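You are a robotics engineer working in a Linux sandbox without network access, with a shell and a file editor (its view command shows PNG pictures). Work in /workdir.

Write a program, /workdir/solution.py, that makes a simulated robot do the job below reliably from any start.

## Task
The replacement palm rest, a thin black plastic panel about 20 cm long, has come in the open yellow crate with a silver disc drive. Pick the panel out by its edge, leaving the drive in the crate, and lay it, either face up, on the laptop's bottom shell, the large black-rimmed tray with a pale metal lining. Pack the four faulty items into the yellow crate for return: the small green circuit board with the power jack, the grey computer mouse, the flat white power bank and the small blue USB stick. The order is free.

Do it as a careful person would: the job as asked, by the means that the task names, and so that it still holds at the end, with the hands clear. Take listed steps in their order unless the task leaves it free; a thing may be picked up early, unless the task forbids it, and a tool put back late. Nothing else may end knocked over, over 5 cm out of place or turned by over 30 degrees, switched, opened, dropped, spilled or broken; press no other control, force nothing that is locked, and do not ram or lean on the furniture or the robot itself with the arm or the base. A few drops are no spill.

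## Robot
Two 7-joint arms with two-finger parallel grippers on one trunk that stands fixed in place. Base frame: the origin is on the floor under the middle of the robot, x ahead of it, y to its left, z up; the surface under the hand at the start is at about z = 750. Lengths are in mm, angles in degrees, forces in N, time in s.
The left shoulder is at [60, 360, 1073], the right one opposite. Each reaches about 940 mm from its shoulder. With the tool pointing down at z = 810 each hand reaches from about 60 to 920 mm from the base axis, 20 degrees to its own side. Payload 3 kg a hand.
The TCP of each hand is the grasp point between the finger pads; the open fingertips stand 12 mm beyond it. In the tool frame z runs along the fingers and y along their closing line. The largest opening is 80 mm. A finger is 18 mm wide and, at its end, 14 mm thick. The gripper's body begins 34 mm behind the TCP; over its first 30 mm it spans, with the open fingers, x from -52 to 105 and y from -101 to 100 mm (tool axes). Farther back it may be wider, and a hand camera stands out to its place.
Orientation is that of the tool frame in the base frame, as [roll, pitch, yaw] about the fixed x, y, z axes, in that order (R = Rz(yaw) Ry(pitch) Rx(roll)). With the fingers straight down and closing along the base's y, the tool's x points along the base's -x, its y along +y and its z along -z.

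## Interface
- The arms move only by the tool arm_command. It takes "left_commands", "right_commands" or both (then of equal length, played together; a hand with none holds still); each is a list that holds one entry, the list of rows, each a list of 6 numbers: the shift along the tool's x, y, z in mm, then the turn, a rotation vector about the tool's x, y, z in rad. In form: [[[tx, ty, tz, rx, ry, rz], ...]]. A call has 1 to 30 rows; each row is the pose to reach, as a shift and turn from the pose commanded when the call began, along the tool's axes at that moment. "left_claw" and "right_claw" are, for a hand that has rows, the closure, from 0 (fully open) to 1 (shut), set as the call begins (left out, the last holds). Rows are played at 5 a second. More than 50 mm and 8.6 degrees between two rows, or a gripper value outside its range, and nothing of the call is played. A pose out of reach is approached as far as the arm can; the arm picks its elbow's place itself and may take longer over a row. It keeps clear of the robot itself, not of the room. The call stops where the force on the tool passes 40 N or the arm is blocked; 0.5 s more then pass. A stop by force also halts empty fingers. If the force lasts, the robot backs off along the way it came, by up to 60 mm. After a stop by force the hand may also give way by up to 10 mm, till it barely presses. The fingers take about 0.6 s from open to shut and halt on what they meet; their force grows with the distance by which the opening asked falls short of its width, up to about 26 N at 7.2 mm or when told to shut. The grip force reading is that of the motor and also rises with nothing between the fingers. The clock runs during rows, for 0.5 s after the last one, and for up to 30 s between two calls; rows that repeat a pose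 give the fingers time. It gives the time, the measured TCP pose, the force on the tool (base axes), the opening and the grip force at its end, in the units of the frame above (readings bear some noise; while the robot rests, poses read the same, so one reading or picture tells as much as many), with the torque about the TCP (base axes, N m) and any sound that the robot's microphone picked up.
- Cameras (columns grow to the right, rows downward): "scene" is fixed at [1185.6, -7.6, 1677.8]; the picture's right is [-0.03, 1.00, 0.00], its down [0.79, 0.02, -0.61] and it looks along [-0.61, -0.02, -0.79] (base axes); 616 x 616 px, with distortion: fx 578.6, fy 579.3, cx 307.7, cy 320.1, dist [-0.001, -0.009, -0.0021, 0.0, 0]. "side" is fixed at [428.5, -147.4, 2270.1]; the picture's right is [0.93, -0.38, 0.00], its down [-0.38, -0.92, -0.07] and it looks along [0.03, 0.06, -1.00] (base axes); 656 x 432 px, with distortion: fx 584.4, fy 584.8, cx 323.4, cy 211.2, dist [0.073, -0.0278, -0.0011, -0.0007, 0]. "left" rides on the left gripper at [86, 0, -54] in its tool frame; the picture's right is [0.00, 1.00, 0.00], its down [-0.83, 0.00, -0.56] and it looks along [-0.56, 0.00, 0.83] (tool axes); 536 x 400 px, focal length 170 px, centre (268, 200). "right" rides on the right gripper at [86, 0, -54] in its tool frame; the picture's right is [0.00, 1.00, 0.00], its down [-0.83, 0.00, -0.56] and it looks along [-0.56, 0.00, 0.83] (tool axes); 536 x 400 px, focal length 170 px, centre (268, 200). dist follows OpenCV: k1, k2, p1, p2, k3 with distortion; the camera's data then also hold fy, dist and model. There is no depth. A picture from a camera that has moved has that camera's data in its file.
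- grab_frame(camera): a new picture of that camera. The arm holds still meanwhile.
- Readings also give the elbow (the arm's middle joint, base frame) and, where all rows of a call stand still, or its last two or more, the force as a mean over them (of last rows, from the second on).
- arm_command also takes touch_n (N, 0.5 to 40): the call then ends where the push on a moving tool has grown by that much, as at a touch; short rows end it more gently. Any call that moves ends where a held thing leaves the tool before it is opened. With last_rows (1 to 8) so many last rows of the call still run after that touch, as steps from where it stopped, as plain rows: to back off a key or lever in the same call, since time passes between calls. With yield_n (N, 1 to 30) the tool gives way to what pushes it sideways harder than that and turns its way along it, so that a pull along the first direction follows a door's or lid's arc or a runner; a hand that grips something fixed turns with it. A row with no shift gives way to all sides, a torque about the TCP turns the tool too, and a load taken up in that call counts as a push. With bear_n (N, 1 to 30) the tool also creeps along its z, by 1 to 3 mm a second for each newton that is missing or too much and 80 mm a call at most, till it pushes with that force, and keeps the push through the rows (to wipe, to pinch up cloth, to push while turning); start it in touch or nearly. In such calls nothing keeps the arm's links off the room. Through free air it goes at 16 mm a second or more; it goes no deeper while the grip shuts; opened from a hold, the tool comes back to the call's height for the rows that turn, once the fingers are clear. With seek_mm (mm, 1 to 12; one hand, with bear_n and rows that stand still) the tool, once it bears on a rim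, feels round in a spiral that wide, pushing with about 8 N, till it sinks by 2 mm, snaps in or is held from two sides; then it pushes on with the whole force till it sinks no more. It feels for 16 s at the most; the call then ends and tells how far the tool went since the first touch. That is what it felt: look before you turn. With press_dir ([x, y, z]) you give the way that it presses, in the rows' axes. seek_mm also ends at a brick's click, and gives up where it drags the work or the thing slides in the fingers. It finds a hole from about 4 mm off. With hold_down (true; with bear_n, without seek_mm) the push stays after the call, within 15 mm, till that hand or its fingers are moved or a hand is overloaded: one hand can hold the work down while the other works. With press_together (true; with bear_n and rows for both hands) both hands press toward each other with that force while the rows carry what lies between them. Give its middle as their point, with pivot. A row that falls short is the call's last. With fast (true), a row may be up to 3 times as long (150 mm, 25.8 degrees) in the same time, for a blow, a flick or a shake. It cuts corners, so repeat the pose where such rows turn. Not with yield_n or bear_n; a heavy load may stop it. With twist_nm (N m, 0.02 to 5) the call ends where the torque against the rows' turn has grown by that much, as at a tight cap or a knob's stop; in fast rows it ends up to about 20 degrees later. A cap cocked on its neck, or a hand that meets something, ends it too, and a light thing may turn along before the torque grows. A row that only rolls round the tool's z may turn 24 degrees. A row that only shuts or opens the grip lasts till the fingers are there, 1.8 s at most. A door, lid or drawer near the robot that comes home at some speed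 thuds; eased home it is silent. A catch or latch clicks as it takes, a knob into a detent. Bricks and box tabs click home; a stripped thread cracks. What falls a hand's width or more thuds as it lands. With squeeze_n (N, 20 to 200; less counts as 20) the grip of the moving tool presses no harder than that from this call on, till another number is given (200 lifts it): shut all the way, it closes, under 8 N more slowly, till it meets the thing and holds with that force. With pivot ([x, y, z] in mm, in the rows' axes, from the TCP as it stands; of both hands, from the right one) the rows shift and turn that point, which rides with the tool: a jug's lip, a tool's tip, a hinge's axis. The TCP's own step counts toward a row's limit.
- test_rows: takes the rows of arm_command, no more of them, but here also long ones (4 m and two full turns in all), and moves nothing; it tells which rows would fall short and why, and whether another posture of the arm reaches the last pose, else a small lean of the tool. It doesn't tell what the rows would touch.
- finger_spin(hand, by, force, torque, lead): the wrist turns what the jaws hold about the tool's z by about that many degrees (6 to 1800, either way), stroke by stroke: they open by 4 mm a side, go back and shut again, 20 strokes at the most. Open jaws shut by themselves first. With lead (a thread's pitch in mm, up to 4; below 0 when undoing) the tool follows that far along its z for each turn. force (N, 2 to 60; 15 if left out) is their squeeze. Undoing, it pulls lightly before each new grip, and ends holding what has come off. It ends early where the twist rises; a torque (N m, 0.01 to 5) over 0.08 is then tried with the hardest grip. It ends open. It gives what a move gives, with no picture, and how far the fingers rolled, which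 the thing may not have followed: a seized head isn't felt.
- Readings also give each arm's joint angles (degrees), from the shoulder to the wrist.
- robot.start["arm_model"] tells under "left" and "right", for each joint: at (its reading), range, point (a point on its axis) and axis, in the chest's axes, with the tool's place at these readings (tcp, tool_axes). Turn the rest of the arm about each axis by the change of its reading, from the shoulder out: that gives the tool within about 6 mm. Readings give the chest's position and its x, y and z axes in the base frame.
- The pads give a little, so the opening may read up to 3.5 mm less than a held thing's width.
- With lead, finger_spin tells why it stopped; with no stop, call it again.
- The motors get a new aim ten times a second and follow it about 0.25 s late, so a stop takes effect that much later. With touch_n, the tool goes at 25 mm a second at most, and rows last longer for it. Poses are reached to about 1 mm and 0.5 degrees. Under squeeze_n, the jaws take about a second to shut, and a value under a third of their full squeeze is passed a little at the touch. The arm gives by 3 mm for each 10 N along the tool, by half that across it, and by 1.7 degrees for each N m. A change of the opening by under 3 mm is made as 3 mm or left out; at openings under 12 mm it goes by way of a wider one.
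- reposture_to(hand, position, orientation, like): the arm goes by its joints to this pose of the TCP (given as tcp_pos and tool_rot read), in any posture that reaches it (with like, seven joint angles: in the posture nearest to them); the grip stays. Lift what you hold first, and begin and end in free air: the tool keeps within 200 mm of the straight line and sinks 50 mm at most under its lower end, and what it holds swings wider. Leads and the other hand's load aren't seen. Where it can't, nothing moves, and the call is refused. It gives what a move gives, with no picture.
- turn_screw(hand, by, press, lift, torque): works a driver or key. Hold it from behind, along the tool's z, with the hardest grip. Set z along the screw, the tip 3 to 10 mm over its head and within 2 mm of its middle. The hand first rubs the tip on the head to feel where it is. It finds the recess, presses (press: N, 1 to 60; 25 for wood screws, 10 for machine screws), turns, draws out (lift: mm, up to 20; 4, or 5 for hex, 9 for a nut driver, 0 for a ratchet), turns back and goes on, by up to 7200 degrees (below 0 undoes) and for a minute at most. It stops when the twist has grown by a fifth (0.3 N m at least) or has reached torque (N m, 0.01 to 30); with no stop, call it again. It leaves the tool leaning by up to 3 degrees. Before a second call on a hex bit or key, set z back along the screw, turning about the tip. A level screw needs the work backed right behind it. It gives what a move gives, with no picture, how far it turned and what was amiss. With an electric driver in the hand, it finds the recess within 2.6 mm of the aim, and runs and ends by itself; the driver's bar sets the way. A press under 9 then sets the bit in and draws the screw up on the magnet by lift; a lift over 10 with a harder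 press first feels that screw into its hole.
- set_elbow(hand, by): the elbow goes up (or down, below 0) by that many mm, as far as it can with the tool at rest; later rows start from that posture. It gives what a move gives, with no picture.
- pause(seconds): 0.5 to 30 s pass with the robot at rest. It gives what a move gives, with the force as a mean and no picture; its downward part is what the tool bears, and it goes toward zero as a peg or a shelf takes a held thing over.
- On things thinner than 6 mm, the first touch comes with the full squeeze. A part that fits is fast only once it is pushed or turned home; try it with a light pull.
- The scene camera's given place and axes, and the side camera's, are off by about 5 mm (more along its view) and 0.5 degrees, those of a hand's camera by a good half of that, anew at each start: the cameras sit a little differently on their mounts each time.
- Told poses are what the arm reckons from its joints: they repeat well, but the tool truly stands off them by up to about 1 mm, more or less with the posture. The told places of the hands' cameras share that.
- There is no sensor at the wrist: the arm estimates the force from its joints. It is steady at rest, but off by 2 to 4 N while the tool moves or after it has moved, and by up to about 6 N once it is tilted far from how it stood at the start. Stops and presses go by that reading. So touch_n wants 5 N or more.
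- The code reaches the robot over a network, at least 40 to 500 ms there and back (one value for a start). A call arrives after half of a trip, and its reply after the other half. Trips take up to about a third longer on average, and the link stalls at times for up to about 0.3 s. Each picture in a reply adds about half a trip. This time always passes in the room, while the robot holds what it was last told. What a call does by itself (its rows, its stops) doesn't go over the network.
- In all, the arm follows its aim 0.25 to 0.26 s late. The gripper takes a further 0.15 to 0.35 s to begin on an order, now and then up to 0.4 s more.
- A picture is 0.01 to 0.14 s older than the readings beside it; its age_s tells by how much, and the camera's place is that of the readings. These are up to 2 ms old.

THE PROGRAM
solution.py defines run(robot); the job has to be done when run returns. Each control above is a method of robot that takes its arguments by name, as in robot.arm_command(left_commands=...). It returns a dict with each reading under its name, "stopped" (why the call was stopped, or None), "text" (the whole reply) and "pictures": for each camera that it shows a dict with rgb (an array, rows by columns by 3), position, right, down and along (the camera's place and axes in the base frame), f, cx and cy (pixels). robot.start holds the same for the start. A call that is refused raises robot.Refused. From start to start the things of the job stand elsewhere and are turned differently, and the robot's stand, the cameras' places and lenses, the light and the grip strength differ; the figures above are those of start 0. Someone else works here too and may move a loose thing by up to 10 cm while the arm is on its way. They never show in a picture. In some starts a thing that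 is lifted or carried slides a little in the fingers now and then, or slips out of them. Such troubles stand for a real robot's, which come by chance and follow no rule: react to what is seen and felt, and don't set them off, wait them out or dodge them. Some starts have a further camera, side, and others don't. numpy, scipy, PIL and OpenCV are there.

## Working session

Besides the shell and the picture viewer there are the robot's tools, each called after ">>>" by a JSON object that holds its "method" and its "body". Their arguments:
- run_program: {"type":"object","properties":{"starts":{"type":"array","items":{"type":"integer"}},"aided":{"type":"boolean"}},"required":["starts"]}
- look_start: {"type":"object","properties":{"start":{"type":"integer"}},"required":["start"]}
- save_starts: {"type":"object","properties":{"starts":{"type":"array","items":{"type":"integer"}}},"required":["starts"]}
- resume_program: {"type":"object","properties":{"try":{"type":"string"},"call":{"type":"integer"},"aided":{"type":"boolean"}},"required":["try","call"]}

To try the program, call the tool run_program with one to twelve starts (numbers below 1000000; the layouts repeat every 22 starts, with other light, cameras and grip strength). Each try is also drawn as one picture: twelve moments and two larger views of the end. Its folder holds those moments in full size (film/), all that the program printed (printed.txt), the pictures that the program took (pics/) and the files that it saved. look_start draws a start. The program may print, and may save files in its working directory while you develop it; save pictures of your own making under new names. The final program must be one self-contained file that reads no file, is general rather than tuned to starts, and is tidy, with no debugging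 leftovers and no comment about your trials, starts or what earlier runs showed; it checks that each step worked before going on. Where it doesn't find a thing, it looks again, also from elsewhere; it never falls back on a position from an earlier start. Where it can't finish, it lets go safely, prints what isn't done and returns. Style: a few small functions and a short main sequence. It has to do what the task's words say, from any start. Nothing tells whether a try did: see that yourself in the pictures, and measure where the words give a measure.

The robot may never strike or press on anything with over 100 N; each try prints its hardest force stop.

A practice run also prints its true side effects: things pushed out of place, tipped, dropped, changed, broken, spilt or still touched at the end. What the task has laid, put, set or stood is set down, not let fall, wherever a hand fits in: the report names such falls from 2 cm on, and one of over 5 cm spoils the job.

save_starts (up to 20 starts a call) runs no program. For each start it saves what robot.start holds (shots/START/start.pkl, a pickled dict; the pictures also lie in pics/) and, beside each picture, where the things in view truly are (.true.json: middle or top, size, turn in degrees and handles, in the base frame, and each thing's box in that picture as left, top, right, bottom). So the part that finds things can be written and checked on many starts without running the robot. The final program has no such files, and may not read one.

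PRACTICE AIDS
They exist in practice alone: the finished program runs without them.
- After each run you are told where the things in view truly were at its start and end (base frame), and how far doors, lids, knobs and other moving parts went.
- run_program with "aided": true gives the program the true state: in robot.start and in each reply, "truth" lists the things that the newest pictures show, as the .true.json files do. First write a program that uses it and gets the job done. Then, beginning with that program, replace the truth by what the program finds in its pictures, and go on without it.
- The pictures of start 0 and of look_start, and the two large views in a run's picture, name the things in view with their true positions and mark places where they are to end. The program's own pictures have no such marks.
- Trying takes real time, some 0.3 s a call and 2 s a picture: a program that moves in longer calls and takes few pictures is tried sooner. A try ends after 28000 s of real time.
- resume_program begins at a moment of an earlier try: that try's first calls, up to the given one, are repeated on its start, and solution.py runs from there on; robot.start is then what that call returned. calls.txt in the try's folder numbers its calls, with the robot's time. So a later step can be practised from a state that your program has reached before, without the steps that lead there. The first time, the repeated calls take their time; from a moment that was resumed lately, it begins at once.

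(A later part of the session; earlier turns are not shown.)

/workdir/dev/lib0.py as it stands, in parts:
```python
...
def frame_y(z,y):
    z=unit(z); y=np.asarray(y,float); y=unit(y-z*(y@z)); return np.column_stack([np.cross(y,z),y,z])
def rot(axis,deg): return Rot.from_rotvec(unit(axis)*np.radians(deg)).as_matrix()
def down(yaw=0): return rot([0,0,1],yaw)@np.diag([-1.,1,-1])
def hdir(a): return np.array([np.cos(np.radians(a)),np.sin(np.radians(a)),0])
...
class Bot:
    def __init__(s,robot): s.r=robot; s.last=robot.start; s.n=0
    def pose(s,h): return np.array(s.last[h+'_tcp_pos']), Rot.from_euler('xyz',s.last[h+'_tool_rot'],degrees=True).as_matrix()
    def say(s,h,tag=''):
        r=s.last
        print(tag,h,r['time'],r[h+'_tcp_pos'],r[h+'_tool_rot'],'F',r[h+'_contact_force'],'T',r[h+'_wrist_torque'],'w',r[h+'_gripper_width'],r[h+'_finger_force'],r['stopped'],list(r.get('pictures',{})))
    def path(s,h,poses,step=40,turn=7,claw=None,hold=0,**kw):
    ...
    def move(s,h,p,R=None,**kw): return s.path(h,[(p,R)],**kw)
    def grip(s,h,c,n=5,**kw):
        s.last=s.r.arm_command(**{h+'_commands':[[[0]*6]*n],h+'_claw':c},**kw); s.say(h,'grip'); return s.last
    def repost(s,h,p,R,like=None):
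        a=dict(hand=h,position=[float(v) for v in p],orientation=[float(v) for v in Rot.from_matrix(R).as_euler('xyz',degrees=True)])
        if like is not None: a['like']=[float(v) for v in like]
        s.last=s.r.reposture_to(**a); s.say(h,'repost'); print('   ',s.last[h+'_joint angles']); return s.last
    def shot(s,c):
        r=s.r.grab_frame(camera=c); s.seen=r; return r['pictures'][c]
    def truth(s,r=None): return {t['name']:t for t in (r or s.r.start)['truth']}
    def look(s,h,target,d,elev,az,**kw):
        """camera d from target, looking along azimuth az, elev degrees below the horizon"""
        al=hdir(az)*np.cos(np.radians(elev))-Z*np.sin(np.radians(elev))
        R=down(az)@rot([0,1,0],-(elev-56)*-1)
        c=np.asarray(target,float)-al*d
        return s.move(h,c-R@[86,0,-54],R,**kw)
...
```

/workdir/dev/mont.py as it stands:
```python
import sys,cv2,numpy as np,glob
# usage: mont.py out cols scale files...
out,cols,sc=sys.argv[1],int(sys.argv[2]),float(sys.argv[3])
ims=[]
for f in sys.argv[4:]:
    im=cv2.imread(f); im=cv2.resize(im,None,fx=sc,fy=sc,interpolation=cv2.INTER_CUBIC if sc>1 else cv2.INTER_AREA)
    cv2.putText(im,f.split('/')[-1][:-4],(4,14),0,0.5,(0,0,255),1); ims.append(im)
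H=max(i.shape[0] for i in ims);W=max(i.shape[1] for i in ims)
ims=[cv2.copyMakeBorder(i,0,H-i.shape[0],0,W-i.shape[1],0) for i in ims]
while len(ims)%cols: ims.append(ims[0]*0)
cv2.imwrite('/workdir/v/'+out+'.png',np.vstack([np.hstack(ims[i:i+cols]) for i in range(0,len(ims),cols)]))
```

>>> {"method": "run_program", "body": {"starts": [3], "aided": true}}

```text
start 3: the program ran to its end; ended at 30 s after 26 calls; force stops 0; side effects: palm rest is still touched; picture: runs/007_start3/film.png
truly, at the start (base frame, mm): palm rest middle [460.0, 50.0, 881.0], turned -180.0 degrees; laptop bottom shell middle [831.0, 83.0, 775.0], turned 90.0 degrees; power bank middle [485.0, 436.0, 758.0], turned 167.0 degrees; parts bin middle [518.0, -41.0, 812.0], turned -4.0 degrees; power jack board middle [637.0, 182.0, 757.0], turned -179.0 degrees; computer mouse middle [478.0, -305.0, 769.0], turned 118.0 degrees; usb stick middle [602.0, 253.0, 754.0], turned -142.0 degrees; disc drive eject button middle [477.0, -23.0, 890.0], slid to -0.0 (shut 0.0, open 2.0); disc drive tray middle [452.0, 31.0, 889.0], slid to 0.0 (shut 0.0, open 95.0); disc drive middle [456.0, 42.0, 890.0], turned -173.0 degrees; soldering iron plug middle [715.0, -370.0, 807.0], turned 90.0 degrees; soldering iron cord middle [832.0, -177.0, 777.0]; bench socket switch middle [715.0, -448.0, 789.0], turned to -14.0 degrees (shut -14.0, open 14.0)
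truly, at the end (base frame, mm): palm rest middle [520.0, 19.0, 963.0], turned -180.0 degrees; laptop bottom shell middle [831.0, 83.0, 775.0], turned 90.0 degrees; power bank middle [485.0, 436.0, 758.0], turned 167.0 degrees; parts bin middle [518.0, -41.0, 812.0], turned -4.0 degrees; power jack board middle [637.0, 182.0, 757.0], turned -179.0 degrees; computer mouse middle [478.0, -305.0, 769.0], turned 118.0 degrees; usb stick middle [602.0, 253.0, 754.0], turned -142.0 degrees; disc drive middle [503.0, -119.0, 888.0], turned -132.0 degrees; disc drive tray middle [507.0, -128.0, 883.0], slid to 0.0 (shut 0.0, open 95.0); tweezers middle [658.0, 356.0, 754.0], turned 90.0 degrees; tweezers leg middle [652.0, 353.0, 754.0], turned to -0.0 degrees (shut 0.0, open 6.0); laptop display middle [846.0, 69.0, 758.0], turned 90.0 degrees; soldering iron plug middle [715.0, -370.0, 807.0], turned 90.0 degrees
truly, parts that move: disc drive eject button slides from 0 (shut) to 2 (open) mm: -0 at the start, -0 to -0 on the way, -0 at the end; disc drive tray slides from 0 (shut) to 95 (open) mm: 0 at the start, 0 to 0 on the way, 0 at the end; bench socket switch turns from -14 (shut) to 14 (open) degrees: -14 at the start, -14 to -14 on the way, -14 at the end; tweezers leg turns from 0 (shut) to 6 (open) degrees: -0 at the start, -0 to -0 on the way, -0 at the end
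[519.4, 123.6, 899.6] [-89.8, 0.1, -179.9] F [0.8, 2.4, -0.8] T [0.33, -0.14, 0.0] w 8.7 39.0 None []
moved [('palm rest', [520.0, 50.0, 901.0], 180.0, 0, [895.0, 908.0]), ('disc drive', [516.0, 42.0, 910.0], -173.0, 0, [904.0, 917.0]), ('parts bin', [518.0, -41.0, 812.0], -4.0, 0, [750.0, 875.0])]
 left 18.3 [520.2, 119.0, 936.0] [-105.0, 0.2, -180.0] F [0.0, 0.5, -0.8] T [0.5, -0.18, 0.04] w 8.7 38.5 None []
15 [('palm rest', [520.0, 47.0, 918.0], 180.0, 15, [885.0, 951.0]), ('disc drive', [516.0, 37.0, 924.0], -173.0, 15, [900.0, 949.0]), ('parts bin', [518.0, -41.0, 812.0], -4.0, 0, [750.0, 875.0])]
 left 20.2 [520.3, 113.5, 950.3] [-109.9, -0.1, -180.0] F [0.9, 0.2, 0.0] T [0.12, -0.11, -0.11] w 8.7 38.9 None []
20 [('palm rest', [520.0, 44.0, 926.0], 180.0, 20, [884.0, 968.0]), ('disc drive', [502.0, -117.0, 886.0], -131.0, 15, [857.0, 914.0]), ('parts bin', [518.0, -41.0, 812.0], -4.0, 0, [750.0, 875.0])]
 left 22.1 [520.0, 106.9, 964.2] [-115.0, 0.0, -179.9] F [1.0, 1.2, -0.3] T [0.26, -0.04, -0.11] w 8.7 38.9 None []
25 [('palm rest', [520.0, 39.0, 934.0], 180.0, 25, [884.0, 984.0]), ('disc drive', [502.0, -117.0, 886.0], -131.0, 16, [856.0, 917.0]), ('parts bin', [518.0, -41.0, 812.0], -4.0, 0, [750.0, 875.0])]
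 left 24.0 [520.2, 100.5, 978.3] [-120.0, 0.1, -179.9] F [0.9, 1.9, 2.5] T [0.4, -0.03, -0.08] w 8.7 38.4 None []
30 [('palm rest', [520.0, 36.0, 942.0], 180.0, 30, [885.0, 1000.0]), ('disc drive', [503.0, -118.0, 887.0], -132.0, 17, [854.0, 919.0]), ('parts bin', [518.0, -41.0, 812.0], -4.0, 0, [750.0, 875.0])]
 left 25.8 [519.2, 92.6, 991.0] [-125.0, 0.0, 179.6] F [1.9, 0.9, -1.4] T [0.08, -0.01, -0.2] w 8.7 39.0 None []
35 [('palm rest', [519.0, 31.0, 949.0], 180.0, 35, [885.0, 1014.0]), ('disc drive', [503.0, -118.0, 887.0], -132.0, 18, [853.0, 921.0]), ('parts bin', [518.0, -41.0, 812.0], -4.0, 0, [750.0, 875.0])]
 left 27.7 [521.1, 82.6, 1002.7] [-130.1, -0.2, -179.9] F [0.5, 2.2, 0.3] T [0.08, 0.0, -0.15] w 8.7 38.5 None []
40 [('palm rest', [521.0, 25.0, 956.0], -180.0, 40, [884.0, 1028.0]), ('disc drive', [503.0, -118.0, 887.0], -132.0, 19, [852.0, 923.0]), ('parts bin', [518.0, -41.0, 812.0], -4.0, 0, [750.0, 875.0])]
 left 29.6 [519.7, 72.6, 1014.6] [-134.8, -0.1, -179.8] F [-0.3, 1.5, -1.2] T [0.09, -0.04, 0.1] w 8.7 39.1 None []
45 [('palm rest', [520.0, 19.0, 963.0], -180.0, 45, [886.0, 1040.0]), ('disc drive', [503.0, -119.0, 888.0], -132.0, 21, [849.0, 926.0]), ('parts bin', [518.0, -41.0, 812.0], -4.0, 0, [750.0, 875.0])]
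```

```bash
cd /workdir; cat > dev/e1.py <<'E'
def run(robot):
    b=Bot(robot); T=b.truth()
    def tr(tag,c='scene',names=('palm rest','disc drive','parts bin','usb stick')):
        b.shot(c); t=b.truth(b.seen)
        print(tag,[(n,t[n]['centre'],t[n]['yaw'],t[n]['tilt'],t[n]['foot_top_z']) for n in names if n in t])
    b.move('right',[450,-450,1150],down(0))
    c=np.array(T['palm rest']['centre'])
    b.look('left',c+[-90,0,0],250,88,-45); tr('a','left')
    u=T['usb stick']; c=np.array(u['centre']); R=down((u['yaw']+90)%180-90)
    b.move('left',c+[0,0,250],R); b.move('left',[c[0],c[1],764],R,step=25,claw=0.5); b.grip('left',1)
    b.move('left',[c[0],c[1],1000],R)
    k=T['parts bin']; c=np.array(k['centre']); R=down((k['yaw']+90)%180-90)
    p=c+R[:,0]*14; 
    b.move('left',[p[0],p[1],1000],R); b.move('left',[p[0],p[1],900],R)
    b.move('left',[p[0],p[1],850],R,step=10,touch_n=6); b.grip('left',0.6); tr('dropped')
    b.grip('left',1)
    p=c+R[:,0]*25+np.array([0,10,0])*(1 if c[1]>0 else -1)
    b.move('left',[p[0],p[1],860],R); b.move('left',[p[0],p[1],760],R,step=10,touch_n=6); tr('probe'); b.shot('side')
    b.move('left',[p[0],p[1],1000],R)
E
./mk dev/lib0.py dev/e1.py
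```

```text
(no output)
```

>>> {"method": "run_program", "body": {"starts": [15,10], "aided": true}}

```text
start 15: the program ran to its end; ended at 33 s after 18 calls; force stops 0; side effects: disc drive on the floor; harm booked: hook broke (disc drive, law bench: 0 to 1); disc drive was pushed out of place; disc tray was changed; usb stick was dropped, not set down; usb stick was let fall 8 cm into its place; picture: runs/008_start15/film.png
truly, at the start (base frame, mm): palm rest middle [332.0, -98.0, 832.0], turned 179.0 degrees; laptop bottom shell middle [731.0, -67.0, 775.0], turned 90.0 degrees; power bank middle [334.0, 444.0, 757.0], turned -39.0 degrees; parts bin middle [435.0, -191.0, 812.0], turned 179.0 degrees; power jack board middle [356.0, 270.0, 757.0], turned 132.0 degrees; computer mouse middle [442.0, -394.0, 769.0], turned -55.0 degrees; usb stick middle [478.0, 86.0, 754.0], turned -5.0 degrees; soldering iron cord middle [732.0, -327.0, 777.0]; soldering iron plug middle [615.0, -520.0, 807.0], turned 90.0 degrees; display hinge rail middle [791.0, -265.0, 754.0], turned 177.0 degrees; laptop display middle [746.0, -81.0, 758.0], turned 90.0 degrees; steel parts dish middle [630.0, 250.0, 759.0], turned 86.0 degrees; copper braid coil middle [843.0, -283.0, 752.0], turned 90.0 degrees; tweezers leg middle [552.0, 203.0, 754.0], turned to -0.0 degrees (shut 0.0, open 6.0); tweezers middle [558.0, 206.0, 754.0], turned 90.0 degrees; modem card middle [778.0, 215.0, 754.0], turned 78.0 degrees
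truly, at the end (base frame, mm): palm rest middle [324.0, -98.0, 820.0], turned 178.0 degrees; laptop bottom shell middle [731.0, -67.0, 775.0], turned 90.0 degrees; power bank middle [334.0, 444.0, 757.0], turned -39.0 degrees; parts bin middle [455.0, -192.0, 812.0], turned 178.0 degrees; power jack board middle [356.0, 270.0, 757.0], turned 132.0 degrees; computer mouse middle [442.0, -394.0, 769.0], turned -55.0 degrees; usb stick middle [440.0, -191.0, 758.0], turned -3.0 degrees; soldering iron plug middle [615.0, -520.0, 807.0], turned 90.0 degrees; soldering iron cord middle [732.0, -327.0, 777.0]; bench socket switch middle [615.0, -598.0, 789.0], turned to -14.0 degrees (shut -14.0, open 14.0); laptop display middle [746.0, -81.0, 758.0], turned 90.0 degrees
truly, parts that move: tweezers leg turns from 0 (shut) to 6 (open) degrees: -0 at the start, -0 to -0 on the way, -0 at the end; bench socket switch turns from -14 (shut) to 14 (open) degrees: -14 at the start, -14 to -14 on the way, -14 at the end; disc drive tray slides from 0 (shut) to 95 (open) mm: 0 at the start, 0 to 0 on the way, 0 at the end; bit case lid turns from 0 (shut) to 180 (open) degrees: 180 at the start, 180 to 180 on the way, 180 at the end
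-450.3, 1150.2] [179.9, 0.0, -179.9] F [0.2, 0.0, 2.5] T [-0.01, 0.33, -0.49] w 80.0 0.0 None []
 left 5.8 [267.0, -123.8, 990.7] [179.8, -32.0, 135.0] F [0.5, -0.7, -0.5] T [0.13, -0.04, -0.04] w 80.0 0.0 None []
a [('palm rest', [332.0, -98.0, 832.0], 179.0, 63, [750.0, 914.0]), ('disc drive', [309.0, -109.0, 809.0], 179.0, 62, [750.0, 869.0]), ('parts bin', [435.0, -191.0, 812.0], 179.0, 0, [750.0, 875.0]), ('usb stick', [478.0, 86.0, 754.0], -5.0, 0, [750.0, 759.0])]
 left 8.3 [478.6, 87.2, 1003.3] [-179.8, -0.2, 175.3] F [-0.1, -1.7, 1.4] T [0.13, -0.11, -0.03] w 80.0 0.1 None []
 left 11.1 [478.1, 85.7, 763.8] [180.0, 0.2, 174.8] F [-0.7, -1.3, 0.6] T [0.1, -0.17, 0.05] w 39.9 0.1 None []
grip left 13.2 [477.9, 85.7, 763.8] [180.0, 0.2, 174.8] F [-0.5, -1.4, 0.1] T [0.11, -0.14, 0.05] w 17.0 40.2 None []
 left 15.2 [478.1, 85.5, 1000.5] [-180.0, -0.2, 174.8] F [-0.3, -2.2, 1.8] T [0.05, -0.16, -0.16] w 17.0 39.9 None []
 left 17.5 [422.0, -191.0, 999.2] [179.9, 0.3, 179.1] F [-0.5, -1.6, 0.8] T [0.09, 0.0, -0.04] w 17.0 40.1 None []
 left 18.8 [420.7, -190.4, 900.1] [-179.8, 0.0, 179.2] F [-0.6, -0.4, 0.7] T [0.01, -0.1, -0.05] w 17.0 40.2 None []
 left 21.6 [420.9, -190.6, 850.2] [179.9, -0.1, 178.9] F [0.8, -1.4, 0.9] T [0.12, 0.08, -0.01] w 17.0 40.4 None []
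grip left 23.7 [421.0, -190.6, 850.0] [179.9, -0.1, 178.9] F [1.0, -1.6, 1.0] T [0.15, 0.09, 0.0] w 31.9 0.0 None []
dropped [('palm rest', [332.0, -98.0, 832.0], 179.0, 63, [750.0, 914.0]), ('disc drive', [309.0, -109.0, 809.0], 179.0, 62, [750.0, 869.0]), ('parts bin', [435.0, -191.0, 812.0], 179.0, 0, [750.0, 875.0]), ('usb stick', [421.0, -191.0, 758.0], -1.0, 0, [754.0, 763.0])]
grip left 26.0 [421.0, -190.6, 850.0] [179.9, -0.1, 178.9] F [0.6, -1.7, 1.0] T [0.16, 0.05, -0.01] w 0.0 31.0 None []
 left 26.9 [410.7, -200.0, 860.0] [179.8, 0.0, 179.0] F [0.2, -2.0, -0.6] T [0.14, -0.02, -0.05] w 0.0 30.6 None []
 left 30.4 [409.9, -200.8, 802.6] [179.8, -0.1, 178.9] F [-0.8, -1.5, -0.1] T [0.12, -0.09, -0.04] w 0.0 31.0 stopped in row 8 (left hand): the force on the tool changed by as much as was asked; the commanded pose now lies on the row's line, as far along as the tool got []
probe [('palm rest', [324.0, -98.0, 820.0], 178.0, 48, [750.0, 890.0]), ('parts bin', [455.0, -192.0, 812.0], 178.0, 0, [750.0, 875.0]), ('usb stick', [440.0, -191.0, 758.0], -3.0, 0, [754.0, 763.0])]
 left 32.7 [409.9, -199.9, 1001.1] [-179.9, 0.2, 179.0] F [-0.4, -1.3, 0.3] T [0.18, 0.01, 0.0] w 0.0 30.7 None []

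start 10: the program ran to its end; ended at 36 s after 18 calls; force stops 1, the hardest at 44 N; side effects: none; picture: runs/008_start10/film.png
truly, at the start (base frame, mm): palm rest middle [468.0, -41.0, 839.0], turned -164.0 degrees; laptop bottom shell middle [831.0, -17.0, 775.0], turned 90.0 degrees; power bank middle [478.0, 343.0, 758.0], turned 97.0 degrees; parts bin middle [548.0, 52.0, 812.0], turned -178.0 degrees; power jack board middle [403.0, 183.0, 757.0], turned 170.0 degrees; computer mouse middle [469.0, -404.0, 769.0], turned -47.0 degrees; usb stick middle [503.0, 220.0, 754.0], turned 63.0 degrees; tweezers leg middle [652.0, 253.0, 754.0], turned to -0.0 degrees (shut 0.0, open 6.0); tweezers middle [658.0, 256.0, 754.0], turned 90.0 degrees; steel parts dish middle [730.0, 300.0, 759.0], turned 86.0 degrees; small plastic cup middle [700.0, 480.0, 772.0], turned 90.0 degrees
truly, at the end (base frame, mm): palm rest middle [471.0, -40.0, 839.0], turned -164.0 degrees; laptop bottom shell middle [831.0, -17.0, 775.0], turned 90.0 degrees; power bank middle [478.0, 343.0, 758.0], turned 97.0 degrees; parts bin middle [554.0, 53.0, 812.0], turned 180.0 degrees; power jack board middle [403.0, 183.0, 757.0], turned 170.0 degrees; computer mouse middle [469.0, -404.0, 769.0], turned -47.0 degrees; usb stick middle [503.0, 220.0, 754.0], turned 63.0 degrees; disc drive middle [398.0, -80.0, 756.0], turned -162.0 degrees; disc drive tray middle [397.0, -91.0, 755.0], slid to 0.0 (shut 0.0, open 95.0); tweezers middle [658.0, 256.0, 754.0], turned 90.0 degrees; tweezers leg middle [652.0, 253.0, 754.0], turned to -0.0 degrees (shut 0.0, open 6.0); steel parts dish middle [730.0, 300.0, 759.0], turned 86.0 degrees; laptop display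 middle [846.0, -31.0, 758.0], turned 90.0 degrees; soldering iron plug middle [715.0, -470.0, 807.0], turned 90.0 degrees
truly, parts that move: tweezers leg turns from 0 (shut) to 6 (open) degrees: -0 at the start, -0 to -0 on the way, -0 at the end; disc drive tray slides from 0 (shut) to 95 (open) mm: 0 at the start, 0 to 0 on the way, 0 at the end
, 0, [750.0, 875.0]), ('usb stick', [503.0, 220.0, 754.0], 63.0, 0, [750.0, 759.0])]
 left 10.0 [502.1, 220.9, 1003.3] [-179.8, -0.1, -116.6] F [-1.4, -0.9, 1.7] T [0.23, -0.03, -0.12] w 80.0 0.0 None []
 left 13.0 [504.6, 215.6, 807.9] [-178.2, -2.6, -119.3] F [-1.1, -0.6, -0.9] T [0.33, -0.17, -0.24] w 40.0 0.0 stopped in row 10 (left hand): the force on the tool passed its limit at 44 N (the readings are from after the stop); the commanded pose is now the measured one []
grip left 15.4 [504.2, 216.4, 808.5] [-178.3, -2.3, -119.1] F [-0.2, -1.9, -0.3] T [0.42, -0.07, -0.26] w 0.0 18.8 None []
 left 17.4 [502.9, 218.5, 999.8] [-179.9, 0.0, -116.8] F [-2.6, -0.9, -1.7] T [0.07, -0.3, -0.35] w 0.0 18.6 None []
 left 20.2 [534.0, 52.1, 998.9] [179.9, -0.2, -178.1] F [-2.8, 0.8, 0.1] T [-0.01, -0.15, -0.1] w 0.0 19.0 None []
 left 21.8 [533.9, 51.3, 901.1] [-180.0, -0.1, -177.9] F [-1.6, -1.4, 0.8] T [0.29, -0.23, -0.3] w 0.0 18.6 None []
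 left 24.4 [534.7, 52.2, 869.1] [-179.9, -0.1, -177.8] F [-2.8, -1.3, 0.3] T [0.42, -0.38, -0.22] w 0.0 18.7 stopped in row 5 (left hand): the force on the tool changed by as much as was asked; the commanded pose now lies on the row's line, as far along as the tool got []
grip left 26.8 [534.6, 52.1, 869.3] [-180.0, -0.1, -177.9] F [-2.9, -1.2, 0.5] T [0.41, -0.39, -0.21] w 31.9 0.1 None []
dropped [('palm rest', [471.0, -40.0, 839.0], -164.0, 82, [750.0, 928.0]), ('disc drive', [398.0, -80.0, 756.0], -162.0, 0, [750.0, 763.0]), ('parts bin', [553.0, 53.0, 812.0], 180.0, 0, [750.0, 875.0]), ('usb stick', [503.0, 220.0, 754.0], 63.0, 0, [750.0, 759.0])]
grip left 29.9 [534.6, 52.1, 869.3] [179.7, 0.2, -177.9] F [-2.2, -0.8, 0.1] T [0.35, -0.31, -0.22] w 0.0 18.7 None []
 left 31.1 [522.6, 60.8, 859.8] [-179.9, -0.1, -177.9] F [-0.6, -2.0, 0.2] T [0.46, -0.12, -0.17] w 0.0 19.1 None []
 left 32.7 [523.1, 60.8, 854.4] [-180.0, -0.2, -177.8] F [-0.1, -0.8, 0.9] T [0.24, -0.01, -0.17] w 0.0 18.9 stopped in row 2 (left hand): the force on the tool changed by as much as was asked; the commanded pose now lies on the row's line, as far along as the tool got []
probe [('palm rest', [471.0, -40.0, 839.0], -164.0, 82, [750.0, 927.0]), ('disc drive', [398.0, -80.0, 756.0], -162.0, 0, [750.0, 763.0]), ('parts bin', [554.0, 53.0, 812.0], 180.0, 0, [750.0, 875.0]), ('usb stick', [503.0, 220.0, 754.0], 63.0, 0, [750.0, 759.0])]
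 left 35.9 [522.1, 61.6, 1000.7] [-179.8, 0.3, -178.1] F [-0.1, -2.3, -0.2] T [0.35, 0.09, 0.0] w 0.0 18.9 None []
```

```bash
cd /workdir; cat > dev/e1.py <<'E'
def run(robot):
    b=Bot(robot); T=b.truth()
    import builtins
    b.say=lambda h,tag='': (print('   STOP',b.last['stopped'][:60],b.last[h+'_tcp_pos'],b.last[h+'_contact_force']) if b.last['stopped'] else None)
    def tr(tag,c='scene',names=('palm rest','disc drive','parts bin')):
        b.shot(c); t=b.truth(b.seen)
        print(tag,[(t[n]['centre'],t[n]['yaw'],t[n]['tilt']) for n in names if n in t], b.last['left_contact_force'])
    b.move('right',[450,-400,1150],down(0))
    if T['palm rest']['tilt']>10:
        c=np.array(T['disc drive']['centre'])
        b.move('left',[c[0]-20,c[1]+20,1000],down(0),claw=1); b.move('left',[c[0]-20,c[1]+20,780],down(0))
        b.move('left',[c[0]-20,c[1]+20,760],down(0),touch_n=8,step=5); p,_=b.pose('left')
        b.move('left',p+[90,10,0],down(0),step=8,bear_n=8); b.move('left',p+[90,10,200]); tr('dragged')
        return
    R=frame_y([0,-1,0],-Z)
    if R[0,0]>0: R=frame_y([0,-1,0],Z)
    b.repost('left',[460,230,1000],R,like=[5,26,-2,141,93,90,-77])
    b.move('left',[460,230,880],R)
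    b.move('left',[460,124,880],R,step=15,claw=0.6)
    b.grip('left',1)
    b.move('left',[460,124,910],R,step=5)
    k=np.array([518,-41,0.]); s=hdir(-4); a=np.cross(Z,s); R1=rot(Z,86)@R
    def P(sE,zE,th):
        Q=rot(a,th)
        return k+s*sE+Z*zE+Q@(-s*176+Z*4.5),Q@R1
    b.path('left',[P(66,900,0)],step=15,turn=3); tr('over')
    b.path('left',[P(64,870,8),P(64,848,14)],step=5,turn=1.5); tr(14)
    b.path('left',[P(64,835,19)],step=2,turn=.4); tr(19)
    b.path('left',[P(63,810,30),P(62,785,42),P(61,758,54)],step=5,turn=1.5); tr(54)
    b.path('left',[P(0,758,68)],step=5,turn=1.5); tr(68)
    b.path('left',[P(-40,758,80)],step=5,turn=1.5); tr(80)
    b.path('left',[P(-67,758,90)],step=3,turn=1.5); tr(90)
    b.path('left',[P(-67,900,90)],step=15); tr('out')
    print(b.last['left_joint angles'])
    k=np.array([831-102,83,0.]); s=hdir(0); a=np.cross(Z,s); R1=rot(Z,90)@R
    b.path('left',[P(190,900,45),P(190,810,12)]); tr('shell')
    b.path('left',[P(190,770,12)],step=5,touch_n=5); tr('down')
    b.grip('left',.8); p,R=b.pose('left'); b.move('left',p-R[:,2]*60,step=8); tr('released'); b.move('left',p-R[:,2]*60+[0,100,200]); b.move('left',[450,400,1100],down(0))
    h='right'; R=down(-4); p=np.array([518,-41-8,0])+R[:,0]*27
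    b.move(h,p+Z*1000,R,claw=1); b.move(h,p+Z*860,R); b.move(h,p+Z*760,R,step=8,touch_n=5); tr('probe'); print(b.pose(h)[0]); b.shot('side'); b.move(h,p+Z*1000,R)
E
./mk dev/lib0.py dev/e1.py
```

```text
(no output)
```

>>> {"method": "run_program", "body": {"starts": [3,1], "aided": true}}

```text
start 3: the program crashed; ended at 23 s after 12 calls; force stops 0; side effects: palm rest is still touched; picture: runs/009_start3/film.png
truly, at the start (base frame, mm): palm rest middle [460.0, 50.0, 881.0], turned -180.0 degrees; laptop bottom shell middle [831.0, 83.0, 775.0], turned 90.0 degrees; power bank middle [485.0, 436.0, 758.0], turned 167.0 degrees; parts bin middle [518.0, -41.0, 812.0], turned -4.0 degrees; power jack board middle [637.0, 182.0, 757.0], turned -179.0 degrees; computer mouse middle [478.0, -305.0, 769.0], turned 118.0 degrees; usb stick middle [602.0, 253.0, 754.0], turned -142.0 degrees; disc drive eject button middle [477.0, -23.0, 890.0], slid to -0.0 (shut 0.0, open 2.0); disc drive tray middle [452.0, 31.0, 889.0], slid to 0.0 (shut 0.0, open 95.0); disc drive middle [456.0, 42.0, 890.0], turned -173.0 degrees; soldering iron plug middle [715.0, -370.0, 807.0], turned 90.0 degrees; soldering iron cord middle [832.0, -177.0, 777.0]; bench socket switch middle [715.0, -448.0, 789.0], turned to -14.0 degrees (shut -14.0, open 14.0)
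truly, at the end (base frame, mm): palm rest middle [483.0, -35.0, 892.0], turned -95.0 degrees; laptop bottom shell middle [831.0, 83.0, 775.0], turned 90.0 degrees; power bank middle [485.0, 436.0, 758.0], turned 167.0 degrees; parts bin middle [518.0, -41.0, 812.0], turned -4.0 degrees; power jack board middle [637.0, 182.0, 757.0], turned -179.0 degrees; computer mouse middle [478.0, -305.0, 769.0], turned 118.0 degrees; usb stick middle [602.0, 253.0, 754.0], turned -142.0 degrees; disc drive middle [491.0, -41.0, 900.0], turned -88.0 degrees; disc drive tray middle [502.0, -46.0, 897.0], slid to 0.0 (shut 0.0, open 95.0); disc drive eject button middle [558.0, -26.0, 894.0], slid to -0.0 (shut 0.0, open 2.0); soldering iron plug middle [715.0, -370.0, 807.0], turned 90.0 degrees
truly, parts that move: disc drive eject button slides from 0 (shut) to 2 (open) mm: -0 at the start, -0 to -0 on the way, -0 at the end; disc drive tray slides from 0 (shut) to 95 (open) mm: 0 at the start, 0 to 0 on the way, 0 at the end; bench socket switch turns from -14 (shut) to 14 (open) degrees: -14 at the start, -14 to -14 on the way, -14 at the end; tweezers leg turns from 0 (shut) to 6 (open) degrees: -0 at the start, -0 to -0 on the way, -0 at the end
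    [3.2, 6.2, -15.4, 145.9, 79.9, 97.1, -62.7]
over [([482.0, -39.0, 905.0], -94.0, 1), ([490.0, -45.0, 914.0], -87.0, 1), ([518.0, -41.0, 812.0], -4.0, 0)] [-0.9, 0.5, -2.2]
14 [([483.0, -37.0, 894.0], -95.0, 5), ([491.0, -43.0, 902.0], -88.0, 5), ([518.0, -41.0, 812.0], -4.0, 0)] [0.2, 1.1, -0.5]
Traceback (most recent call last):
  File "solution.py", line 109, in run
    b.path('left',[P(64,835,19)],step=2,turn=.4); tr(19)
    ~~~~~~^^^^^^^^^^^^^^^^^^^^^^^^^^^^^^^^^^^^^^
  File "solution.py", line 33, in path
    s.last=s.r.arm_command(**a)
           ~~~~~~~~~~~~~~~^^^^^
Refused: row 1 steps farther than a row can; nothing moved

start 1: the program ran to its end; ended at 15 s after 7 calls; force stops 0; side effects: disc drive was pushed out of place; picture: runs/009_start1/film.png
truly, at the start (base frame, mm): palm rest middle [361.0, 10.0, 836.0], turned -170.0 degrees; laptop bottom shell middle [731.0, 33.0, 775.0], turned 90.0 degrees; power bank middle [332.0, 395.0, 758.0], turned 157.0 degrees; parts bin middle [400.0, -101.0, 812.0], turned -71.0 degrees; power jack board middle [350.0, 308.0, 757.0], turned 49.0 degrees; computer mouse middle [328.0, -458.0, 769.0], turned -91.0 degrees; usb stick middle [434.0, 271.0, 754.0], turned -21.0 degrees; tweezers middle [558.0, 306.0, 754.0], turned 90.0 degrees; tweezers leg middle [552.0, 303.0, 754.0], turned to -0.0 degrees (shut 0.0, open 6.0); steel parts dish middle [630.0, 350.0, 759.0], turned 86.0 degrees; soldering iron cord middle [732.0, -227.0, 777.0]; disc drive middle [328.0, 157.0, 756.0], turned -162.0 degrees; disc drive tray middle [326.0, 146.0, 755.0], slid to 0.0 (shut 0.0, open 95.0)
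truly, at the end (base frame, mm): palm rest middle [361.0, 10.0, 836.0], turned -170.0 degrees; laptop bottom shell middle [731.0, 33.0, 775.0], turned 90.0 degrees; power bank middle [332.0, 395.0, 758.0], turned 157.0 degrees; parts bin middle [400.0, -101.0, 812.0], turned -71.0 degrees; power jack board middle [350.0, 308.0, 757.0], turned 49.0 degrees; computer mouse middle [328.0, -458.0, 769.0], turned -91.0 degrees; usb stick middle [434.0, 271.0, 754.0], turned -21.0 degrees; disc drive middle [415.0, 167.0, 756.0], turned -163.0 degrees; disc drive tray middle [414.0, 156.0, 755.0], slid to 0.0 (shut 0.0, open 95.0); tweezers middle [558.0, 306.0, 754.0], turned 90.0 degrees; tweezers leg middle [552.0, 303.0, 754.0], turned to -0.0 degrees (shut 0.0, open 6.0); steel parts dish middle [630.0, 350.0, 759.0], turned 86.0 degrees; soldering iron plug middle [615.0, -420.0, 807.0], turned 90.0 degrees; bench socket switch middle [615.0, -498.0, 789.0], turned to -14.0 degrees (shut -14.0, open 14.0); laptop display middle [746.0, 19.0, 758.0], turned 90.0 degrees; small plastic cup middle [600.0, 530.0, 772.0], turned 90.0 degrees
truly, parts that move: tweezers leg turns from 0 (shut) to 6 (open) degrees: -0 at the start, -0 to -0 on the way, -0 at the end; disc drive tray slides from 0 (shut) to 95 (open) mm: 0 at the start, 0 to 0 on the way, 0 at the end; bench socket switch turns from -14 (shut) to 14 (open) degrees: -14 at the start, -14 to -14 on the way, -14 at the end
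   STOP stopped in row 3 (left hand): the force on the tool changed  [307.4, 176.8, 775.0] [1.8, 0.0, -0.6]
dragged [([361.0, 10.0, 836.0], -170.0, 48), ([415.0, 167.0, 756.0], -163.0, 0), ([400.0, -101.0, 812.0], -71.0, 0)] [1.4, 0.2, 1.1]
```

```bash
cd /workdir; python3 dev/mont.py a 2 0.9 runs/009_start3/film/11* $(ls runs/009_start3/pics/*scene.png | tail -1); python3 - <<'E'
import re
s=open('dev/e1.py').read()
s=s.replace("b.path('left',[P(64,870,8),P(64,848,14)],step=5,turn=1.5); tr(14)","print(b.last['text']); b.path('left',[P(64,870,8),P(64,848,14)],step=5,turn=1.5); print(b.last['text']); p,R=b.pose('left'); q,Q=P(64,835,19); print(robot.test_rows(left_commands=[[[*map(float,R.T@(q-p)),*map(float,Rot.from_matrix(R.T@Q).as_rotvec())]]])); return")
open('dev/e2.py','w').write(s)
E
./mk dev/lib0.py dev/e2.py
```

```text
(no output)
```

View /workdir/v/a.png

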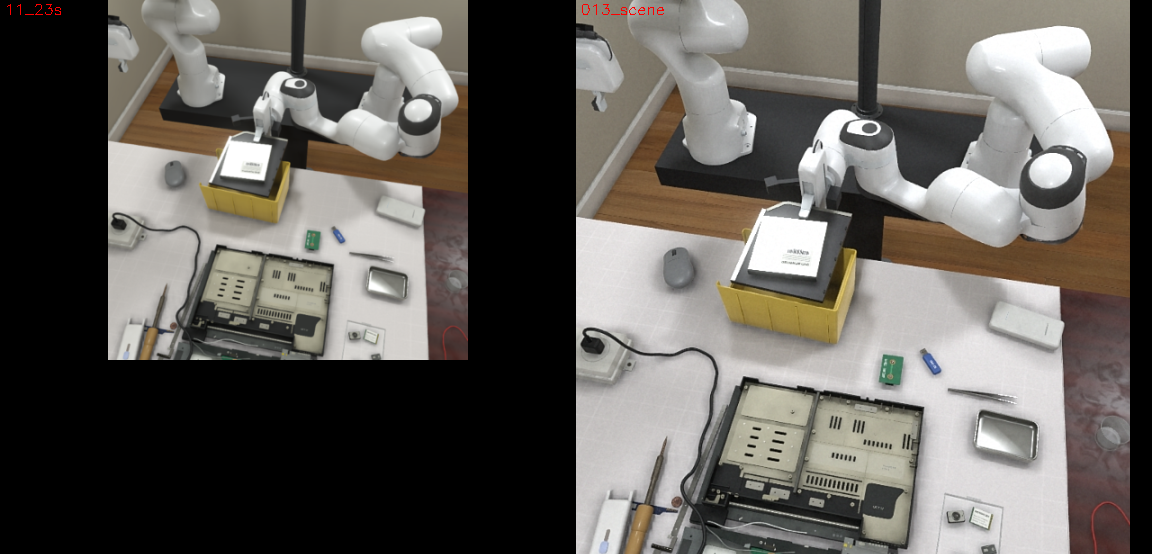

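>>> {"method": "run_program", "body": {"starts": [3], "aided": true}}

```text
start 3: the program ran to its end; ended at 21 s after 10 calls; force stops 0; side effects: palm rest is still touched; picture: runs/010_start3/film.png
truly, at the start (base frame, mm): palm rest middle [460.0, 50.0, 881.0], turned -180.0 degrees; laptop bottom shell middle [831.0, 83.0, 775.0], turned 90.0 degrees; power bank middle [485.0, 436.0, 758.0], turned 167.0 degrees; parts bin middle [518.0, -41.0, 812.0], turned -4.0 degrees; power jack board middle [637.0, 182.0, 757.0], turned -179.0 degrees; computer mouse middle [478.0, -305.0, 769.0], turned 118.0 degrees; usb stick middle [602.0, 253.0, 754.0], turned -142.0 degrees; disc drive eject button middle [477.0, -23.0, 890.0], slid to -0.0 (shut 0.0, open 2.0); disc drive tray middle [452.0, 31.0, 889.0], slid to 0.0 (shut 0.0, open 95.0); disc drive middle [456.0, 42.0, 890.0], turned -173.0 degrees; soldering iron plug middle [715.0, -370.0, 807.0], turned 90.0 degrees; soldering iron cord middle [832.0, -177.0, 777.0]; bench socket switch middle [715.0, -448.0, 789.0], turned to -14.0 degrees (shut -14.0, open 14.0)
truly, at the end (base frame, mm): palm rest middle [481.0, -36.0, 895.0], turned -94.0 degrees; laptop bottom shell middle [831.0, 83.0, 775.0], turned 90.0 degrees; power bank middle [485.0, 436.0, 758.0], turned 167.0 degrees; parts bin middle [518.0, -41.0, 812.0], turned -4.0 degrees; power jack board middle [637.0, 182.0, 757.0], turned -179.0 degrees; computer mouse middle [478.0, -305.0, 769.0], turned 118.0 degrees; usb stick middle [602.0, 253.0, 754.0], turned -142.0 degrees; disc drive middle [489.0, -42.0, 903.0], turned -87.0 degrees; disc drive tray middle [500.0, -46.0, 901.0], slid to 0.0 (shut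 0.0, open 95.0); disc drive eject button middle [556.0, -26.0, 898.0], slid to -0.0 (shut 0.0, open 2.0); soldering iron plug middle [715.0, -370.0, 807.0], turned 90.0 degrees
truly, parts that move: disc drive eject button slides from 0 (shut) to 2 (open) mm: -0 at the start, -0 to -0 on the way, -0 at the end; disc drive tray slides from 0 (shut) to 95 (open) mm: 0 at the start, 0 to 0 on the way, 0 at the end; bench socket switch turns from -14 (shut) to 14 (open) degrees: -14 at the start, -14 to -14 on the way, -14 at the end; tweezers leg turns from 0 (shut) to 6 (open) degrees: -0 at the start, -0 to -0 on the way, -0 at the end
ool_rot: [180.0, 0.0, 180.0]
right_contact_force: [1.4, -2.5, -0.4]
right_wrist_torque: [0.27, 0.12, 0.11]
right_gripper_width: 80.1
right_finger_force: 0.2
right_joint angles: [4.0, -30.5, -8.3, 136.7, -4.4, 73.6, -1.9]
right_elbow: [-29.0, -377.9, 1387.2]
left joints allow a turn about the tool's z of: [30.0, -290.0]
chest position: [0.1, 0.1, 1072.9]
chest axes: [[1.0, 0.0, 0.0], [0.0, 1.0, 0.0], [0.0, 0.0, 1.0]]
{'stopped': None, 'text': 'left hand would fall short: row 1 (row 1: joint 2, 5 at its end (1 is at the shoulder); short by 10.0 mm and 14.0 degrees; another posture of the arm reaches the last pose)', 'left hand would fall short': 'row 1 (row 1: joint 2, 5 at its end (1 is at the shoulder); short by 10.0 mm and 14.0 degrees; another posture of the arm reaches the last pose)', 'truth': [{'name': 'palm rest', 'centre': [481.0, -36.0, 895.0], 'size': [178.0, 204.0, 13.0], 'yaw': -94.0, 'tilt': 5, 'foot_top_z': [879.0, 911.0]}, {'name': 'laptop bottom shell', 'centre': [831.0, 83.0, 775.0], 'size': [337.0, 237.0, 19.0], 'yaw': 90.0, 'tilt': 0, 'foot_top_z': [766.0, 785.0]}, {'name': 'power bank', 'centre': [485.0, 436.0, 758.0],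 'size': [68.0, 140.0, 16.0], 'yaw': 167.0, 'tilt': 0, 'foot_top_z': [750.0, 766.0]}, {'name': 'parts bin', 'centre': [518.0, -41.0, 812.0], 'size': [150.0, 235.0, 125.0], 'yaw': -4.0, 'tilt': 0, 'foot_top_z': [750.0, 875.0], 'handles': [[510.0, -155.0, 815.0]]}, {'name': 'power jack board', 'centre': [637.0, 182.0, 757.0], 'size': [60.0, 40.0, 15.0], 'yaw': -179.0, 'tilt': 0, 'foot_top_z': [750.0, 765.0]}, {'name': 'computer mouse', 'centre': [478.0, -305.0, 769.0], 'size': [63.0, 112.0, 38.0], 'yaw': 118.0, 'tilt': 0, 'foot_top_z': [750.0, 788.0]}, {'name': 'usb stick', 'centre': [602.0, 253.0, 754.0], 'size': [58.0, 18.0, 9.0], 'yaw': -142.0, 'tilt': 0, 'foot_top_z': [750.0, 759.0]}, {'name': 'disc drive', 'centre': [489.0, -42.0, 903.0], 'size': [128.0, 126.0, 13.0], 'yaw': -87.0, 'tilt': 5, 'foot_top_z': [891.0, 916.0]}, {'name': 'disc drive tray', 'centre': [500.0, -46.0, 901.0], 'handles': [[555.0, -39.0, 899.0]], 'moves': 'slides', 'axis': [0.99, 0.05, -0.09], 'now': 0.0, 'shut_open': [0.0, 95.0]}, {'name': 'disc drive eject button', 'centre': [556.0, -26.0, 898.0], 'moves': 'slides', 'axis': [-0.99, -0.05, 0.09], 'now': -0.0, 'shut_open': [0.0, 2.0]}, {'name': 'soldering iron plug', 'centre': [715.0, -370.0, 807.0], 'size': [34.0, 22.0, 62.0], 'yaw': 90.0, 'tilt': 0, 'foot_top_z': [776.0, 838.0]}], 'pictures': {}}
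```

```bash
cd /workdir; grep -a -E "left_joint|left_elbow|short|fell|left_tcp" runs/010_start3/printed.txt | cut -c1-200 | head -12; cat > dev/e2.py <<'E'
def run(robot):
    b=Bot(robot); log=[]
    b.say=lambda h,tag='': log.append((tag,b.last['time'],b.pose(h),b.last[h+'_joint angles'],b.last['stopped']))
    b.move('right',[450,-500,1150],down(0))
    R=frame_y([0,-1,0],-Z)
    if R[0,0]>0: R=frame_y([0,-1,0],Z)
    b.repost('left',[460,230,1050],R,like=[5,26,-2,141,93,90,-77])
    for k in range(1,4): b.move('left',[460,230-35*k,1050-20*k],R)
    for k in range(1,10): b.move('left',[460-6*k,125-17*k,990],rot(Z,10*k)@R,step=15,turn=3)
    for k in range(8,-1,-1): b.move('left',[460-6*k,125-17*k,990],rot(Z,10*k)@R,step=15,turn=3)
    for k in range(1,6): b.move('left',[460,125,990+10*k],rot([1,0,0],18*k)@R)
    for k in range(1,6): b.move('left',[460+40*k,125-50*k,1040],rot(Z,15*k)@rot([1,0,0],90)@R)
    pickle.dump((robot.start,log),open('kinlog.pkl','wb'))
E
./mk dev/lib0.py dev/e2.py
```

```text
left_tcp_pos: [408.8, -32.7, 905.2]
left_joint angles: [-22.0, 93.1, 65.7, 147.6, 164.4, 123.5, -167.6]
left_elbow: [378.9, 407.8, 1022.1]
left_tcp_pos: [407.9, -31.3, 900.5]
left_joint angles: [-25.2, 98.6, 66.7, 148.3, 163.7, 121.1, -171.6]
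left_elbow: [371.0, 423.0, 994.0]
left hand out of reach, approached as far as the arm can: row 6 (row 6: joint 2, 5 at its end (1 is at the shoulder); short by 2.0 mm and 3.0 degrees)
{'stopped': None, 'text': 'left hand would fall short: row 1 (row 1: joint 2, 5 at its end (1 is at the shoulder); short by 10.0 mm and 14.0 degrees; another posture of the arm reaches the last pose)'
```

>>> {"method": "run_program", "body": {"starts": [3]}}

```text
start 3: the program ran to its end; ended at 47 s after 33 calls; force stops 0; side effects: none; picture: runs/011_start3/film.png
truly, at the start (base frame, mm): palm rest middle [460.0, 50.0, 881.0], turned -180.0 degrees; laptop bottom shell middle [831.0, 83.0, 775.0], turned 90.0 degrees; power bank middle [485.0, 436.0, 758.0], turned 167.0 degrees; parts bin middle [518.0, -41.0, 812.0], turned -4.0 degrees; power jack board middle [637.0, 182.0, 757.0], turned -179.0 degrees; computer mouse middle [478.0, -305.0, 769.0], turned 118.0 degrees; usb stick middle [602.0, 253.0, 754.0], turned -142.0 degrees; disc drive eject button middle [477.0, -23.0, 890.0], slid to -0.0 (shut 0.0, open 2.0); disc drive tray middle [452.0, 31.0, 889.0], slid to 0.0 (shut 0.0, open 95.0); disc drive middle [456.0, 42.0, 890.0], turned -173.0 degrees; soldering iron plug middle [715.0, -370.0, 807.0], turned 90.0 degrees; soldering iron cord middle [832.0, -177.0, 777.0]; bench socket switch middle [715.0, -448.0, 789.0], turned to -14.0 degrees (shut -14.0, open 14.0)
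truly, at the end (base frame, mm): palm rest middle [469.0, 51.0, 881.0], turned 175.0 degrees; laptop bottom shell middle [831.0, 83.0, 775.0], turned 90.0 degrees; power bank middle [485.0, 436.0, 758.0], turned 167.0 degrees; parts bin middle [518.0, -41.0, 812.0], turned -4.0 degrees; power jack board middle [637.0, 182.0, 757.0], turned -179.0 degrees; computer mouse middle [478.0, -305.0, 769.0], turned 118.0 degrees; usb stick middle [602.0, 253.0, 754.0], turned -142.0 degrees; disc drive eject button middle [496.0, -32.0, 890.0], slid to -0.0 (shut 0.0, open 2.0); disc drive middle [489.0, 37.0, 890.0], turned 175.0 degrees; disc drive tray middle [483.0, 27.0, 889.0], slid to 0.0 (shut 0.0, open 95.0); soldering iron cord middle [832.0, -177.0, 777.0]; soldering iron plug middle [715.0, -370.0, 807.0], turned 90.0 degrees; display hinge rail middle [891.0, -115.0, 754.0], turned 177.0 degrees; laptop display middle [846.0, 69.0, 758.0], turned 90.0 degrees; copper braid coil middle [943.0, -133.0, 752.0], turned 90.0 degrees; bench socket switch middle [715.0, -448.0, 789.0], turned to -14.0 degrees (shut -14.0, open 14.0)
truly, parts that move: disc drive eject button slides from 0 (shut) to 2 (open) mm: -0 at the start, -0 to -0 on the way, -0 at the end; disc drive tray slides from 0 (shut) to 95 (open) mm: 0 at the start, 0 to 0 on the way, 0 at the end; bench socket switch turns from -14 (shut) to 14 (open) degrees: -14 at the start, -14 to -14 on the way, -14 at the end; tweezers leg turns from 0 (shut) to 6 (open) degrees: -0 at the start, -0 to -0 on the way, -0 at the end
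    [-11.7, -1.6, -0.7, 147.0, 79.7, 97.1, -56.0]
```

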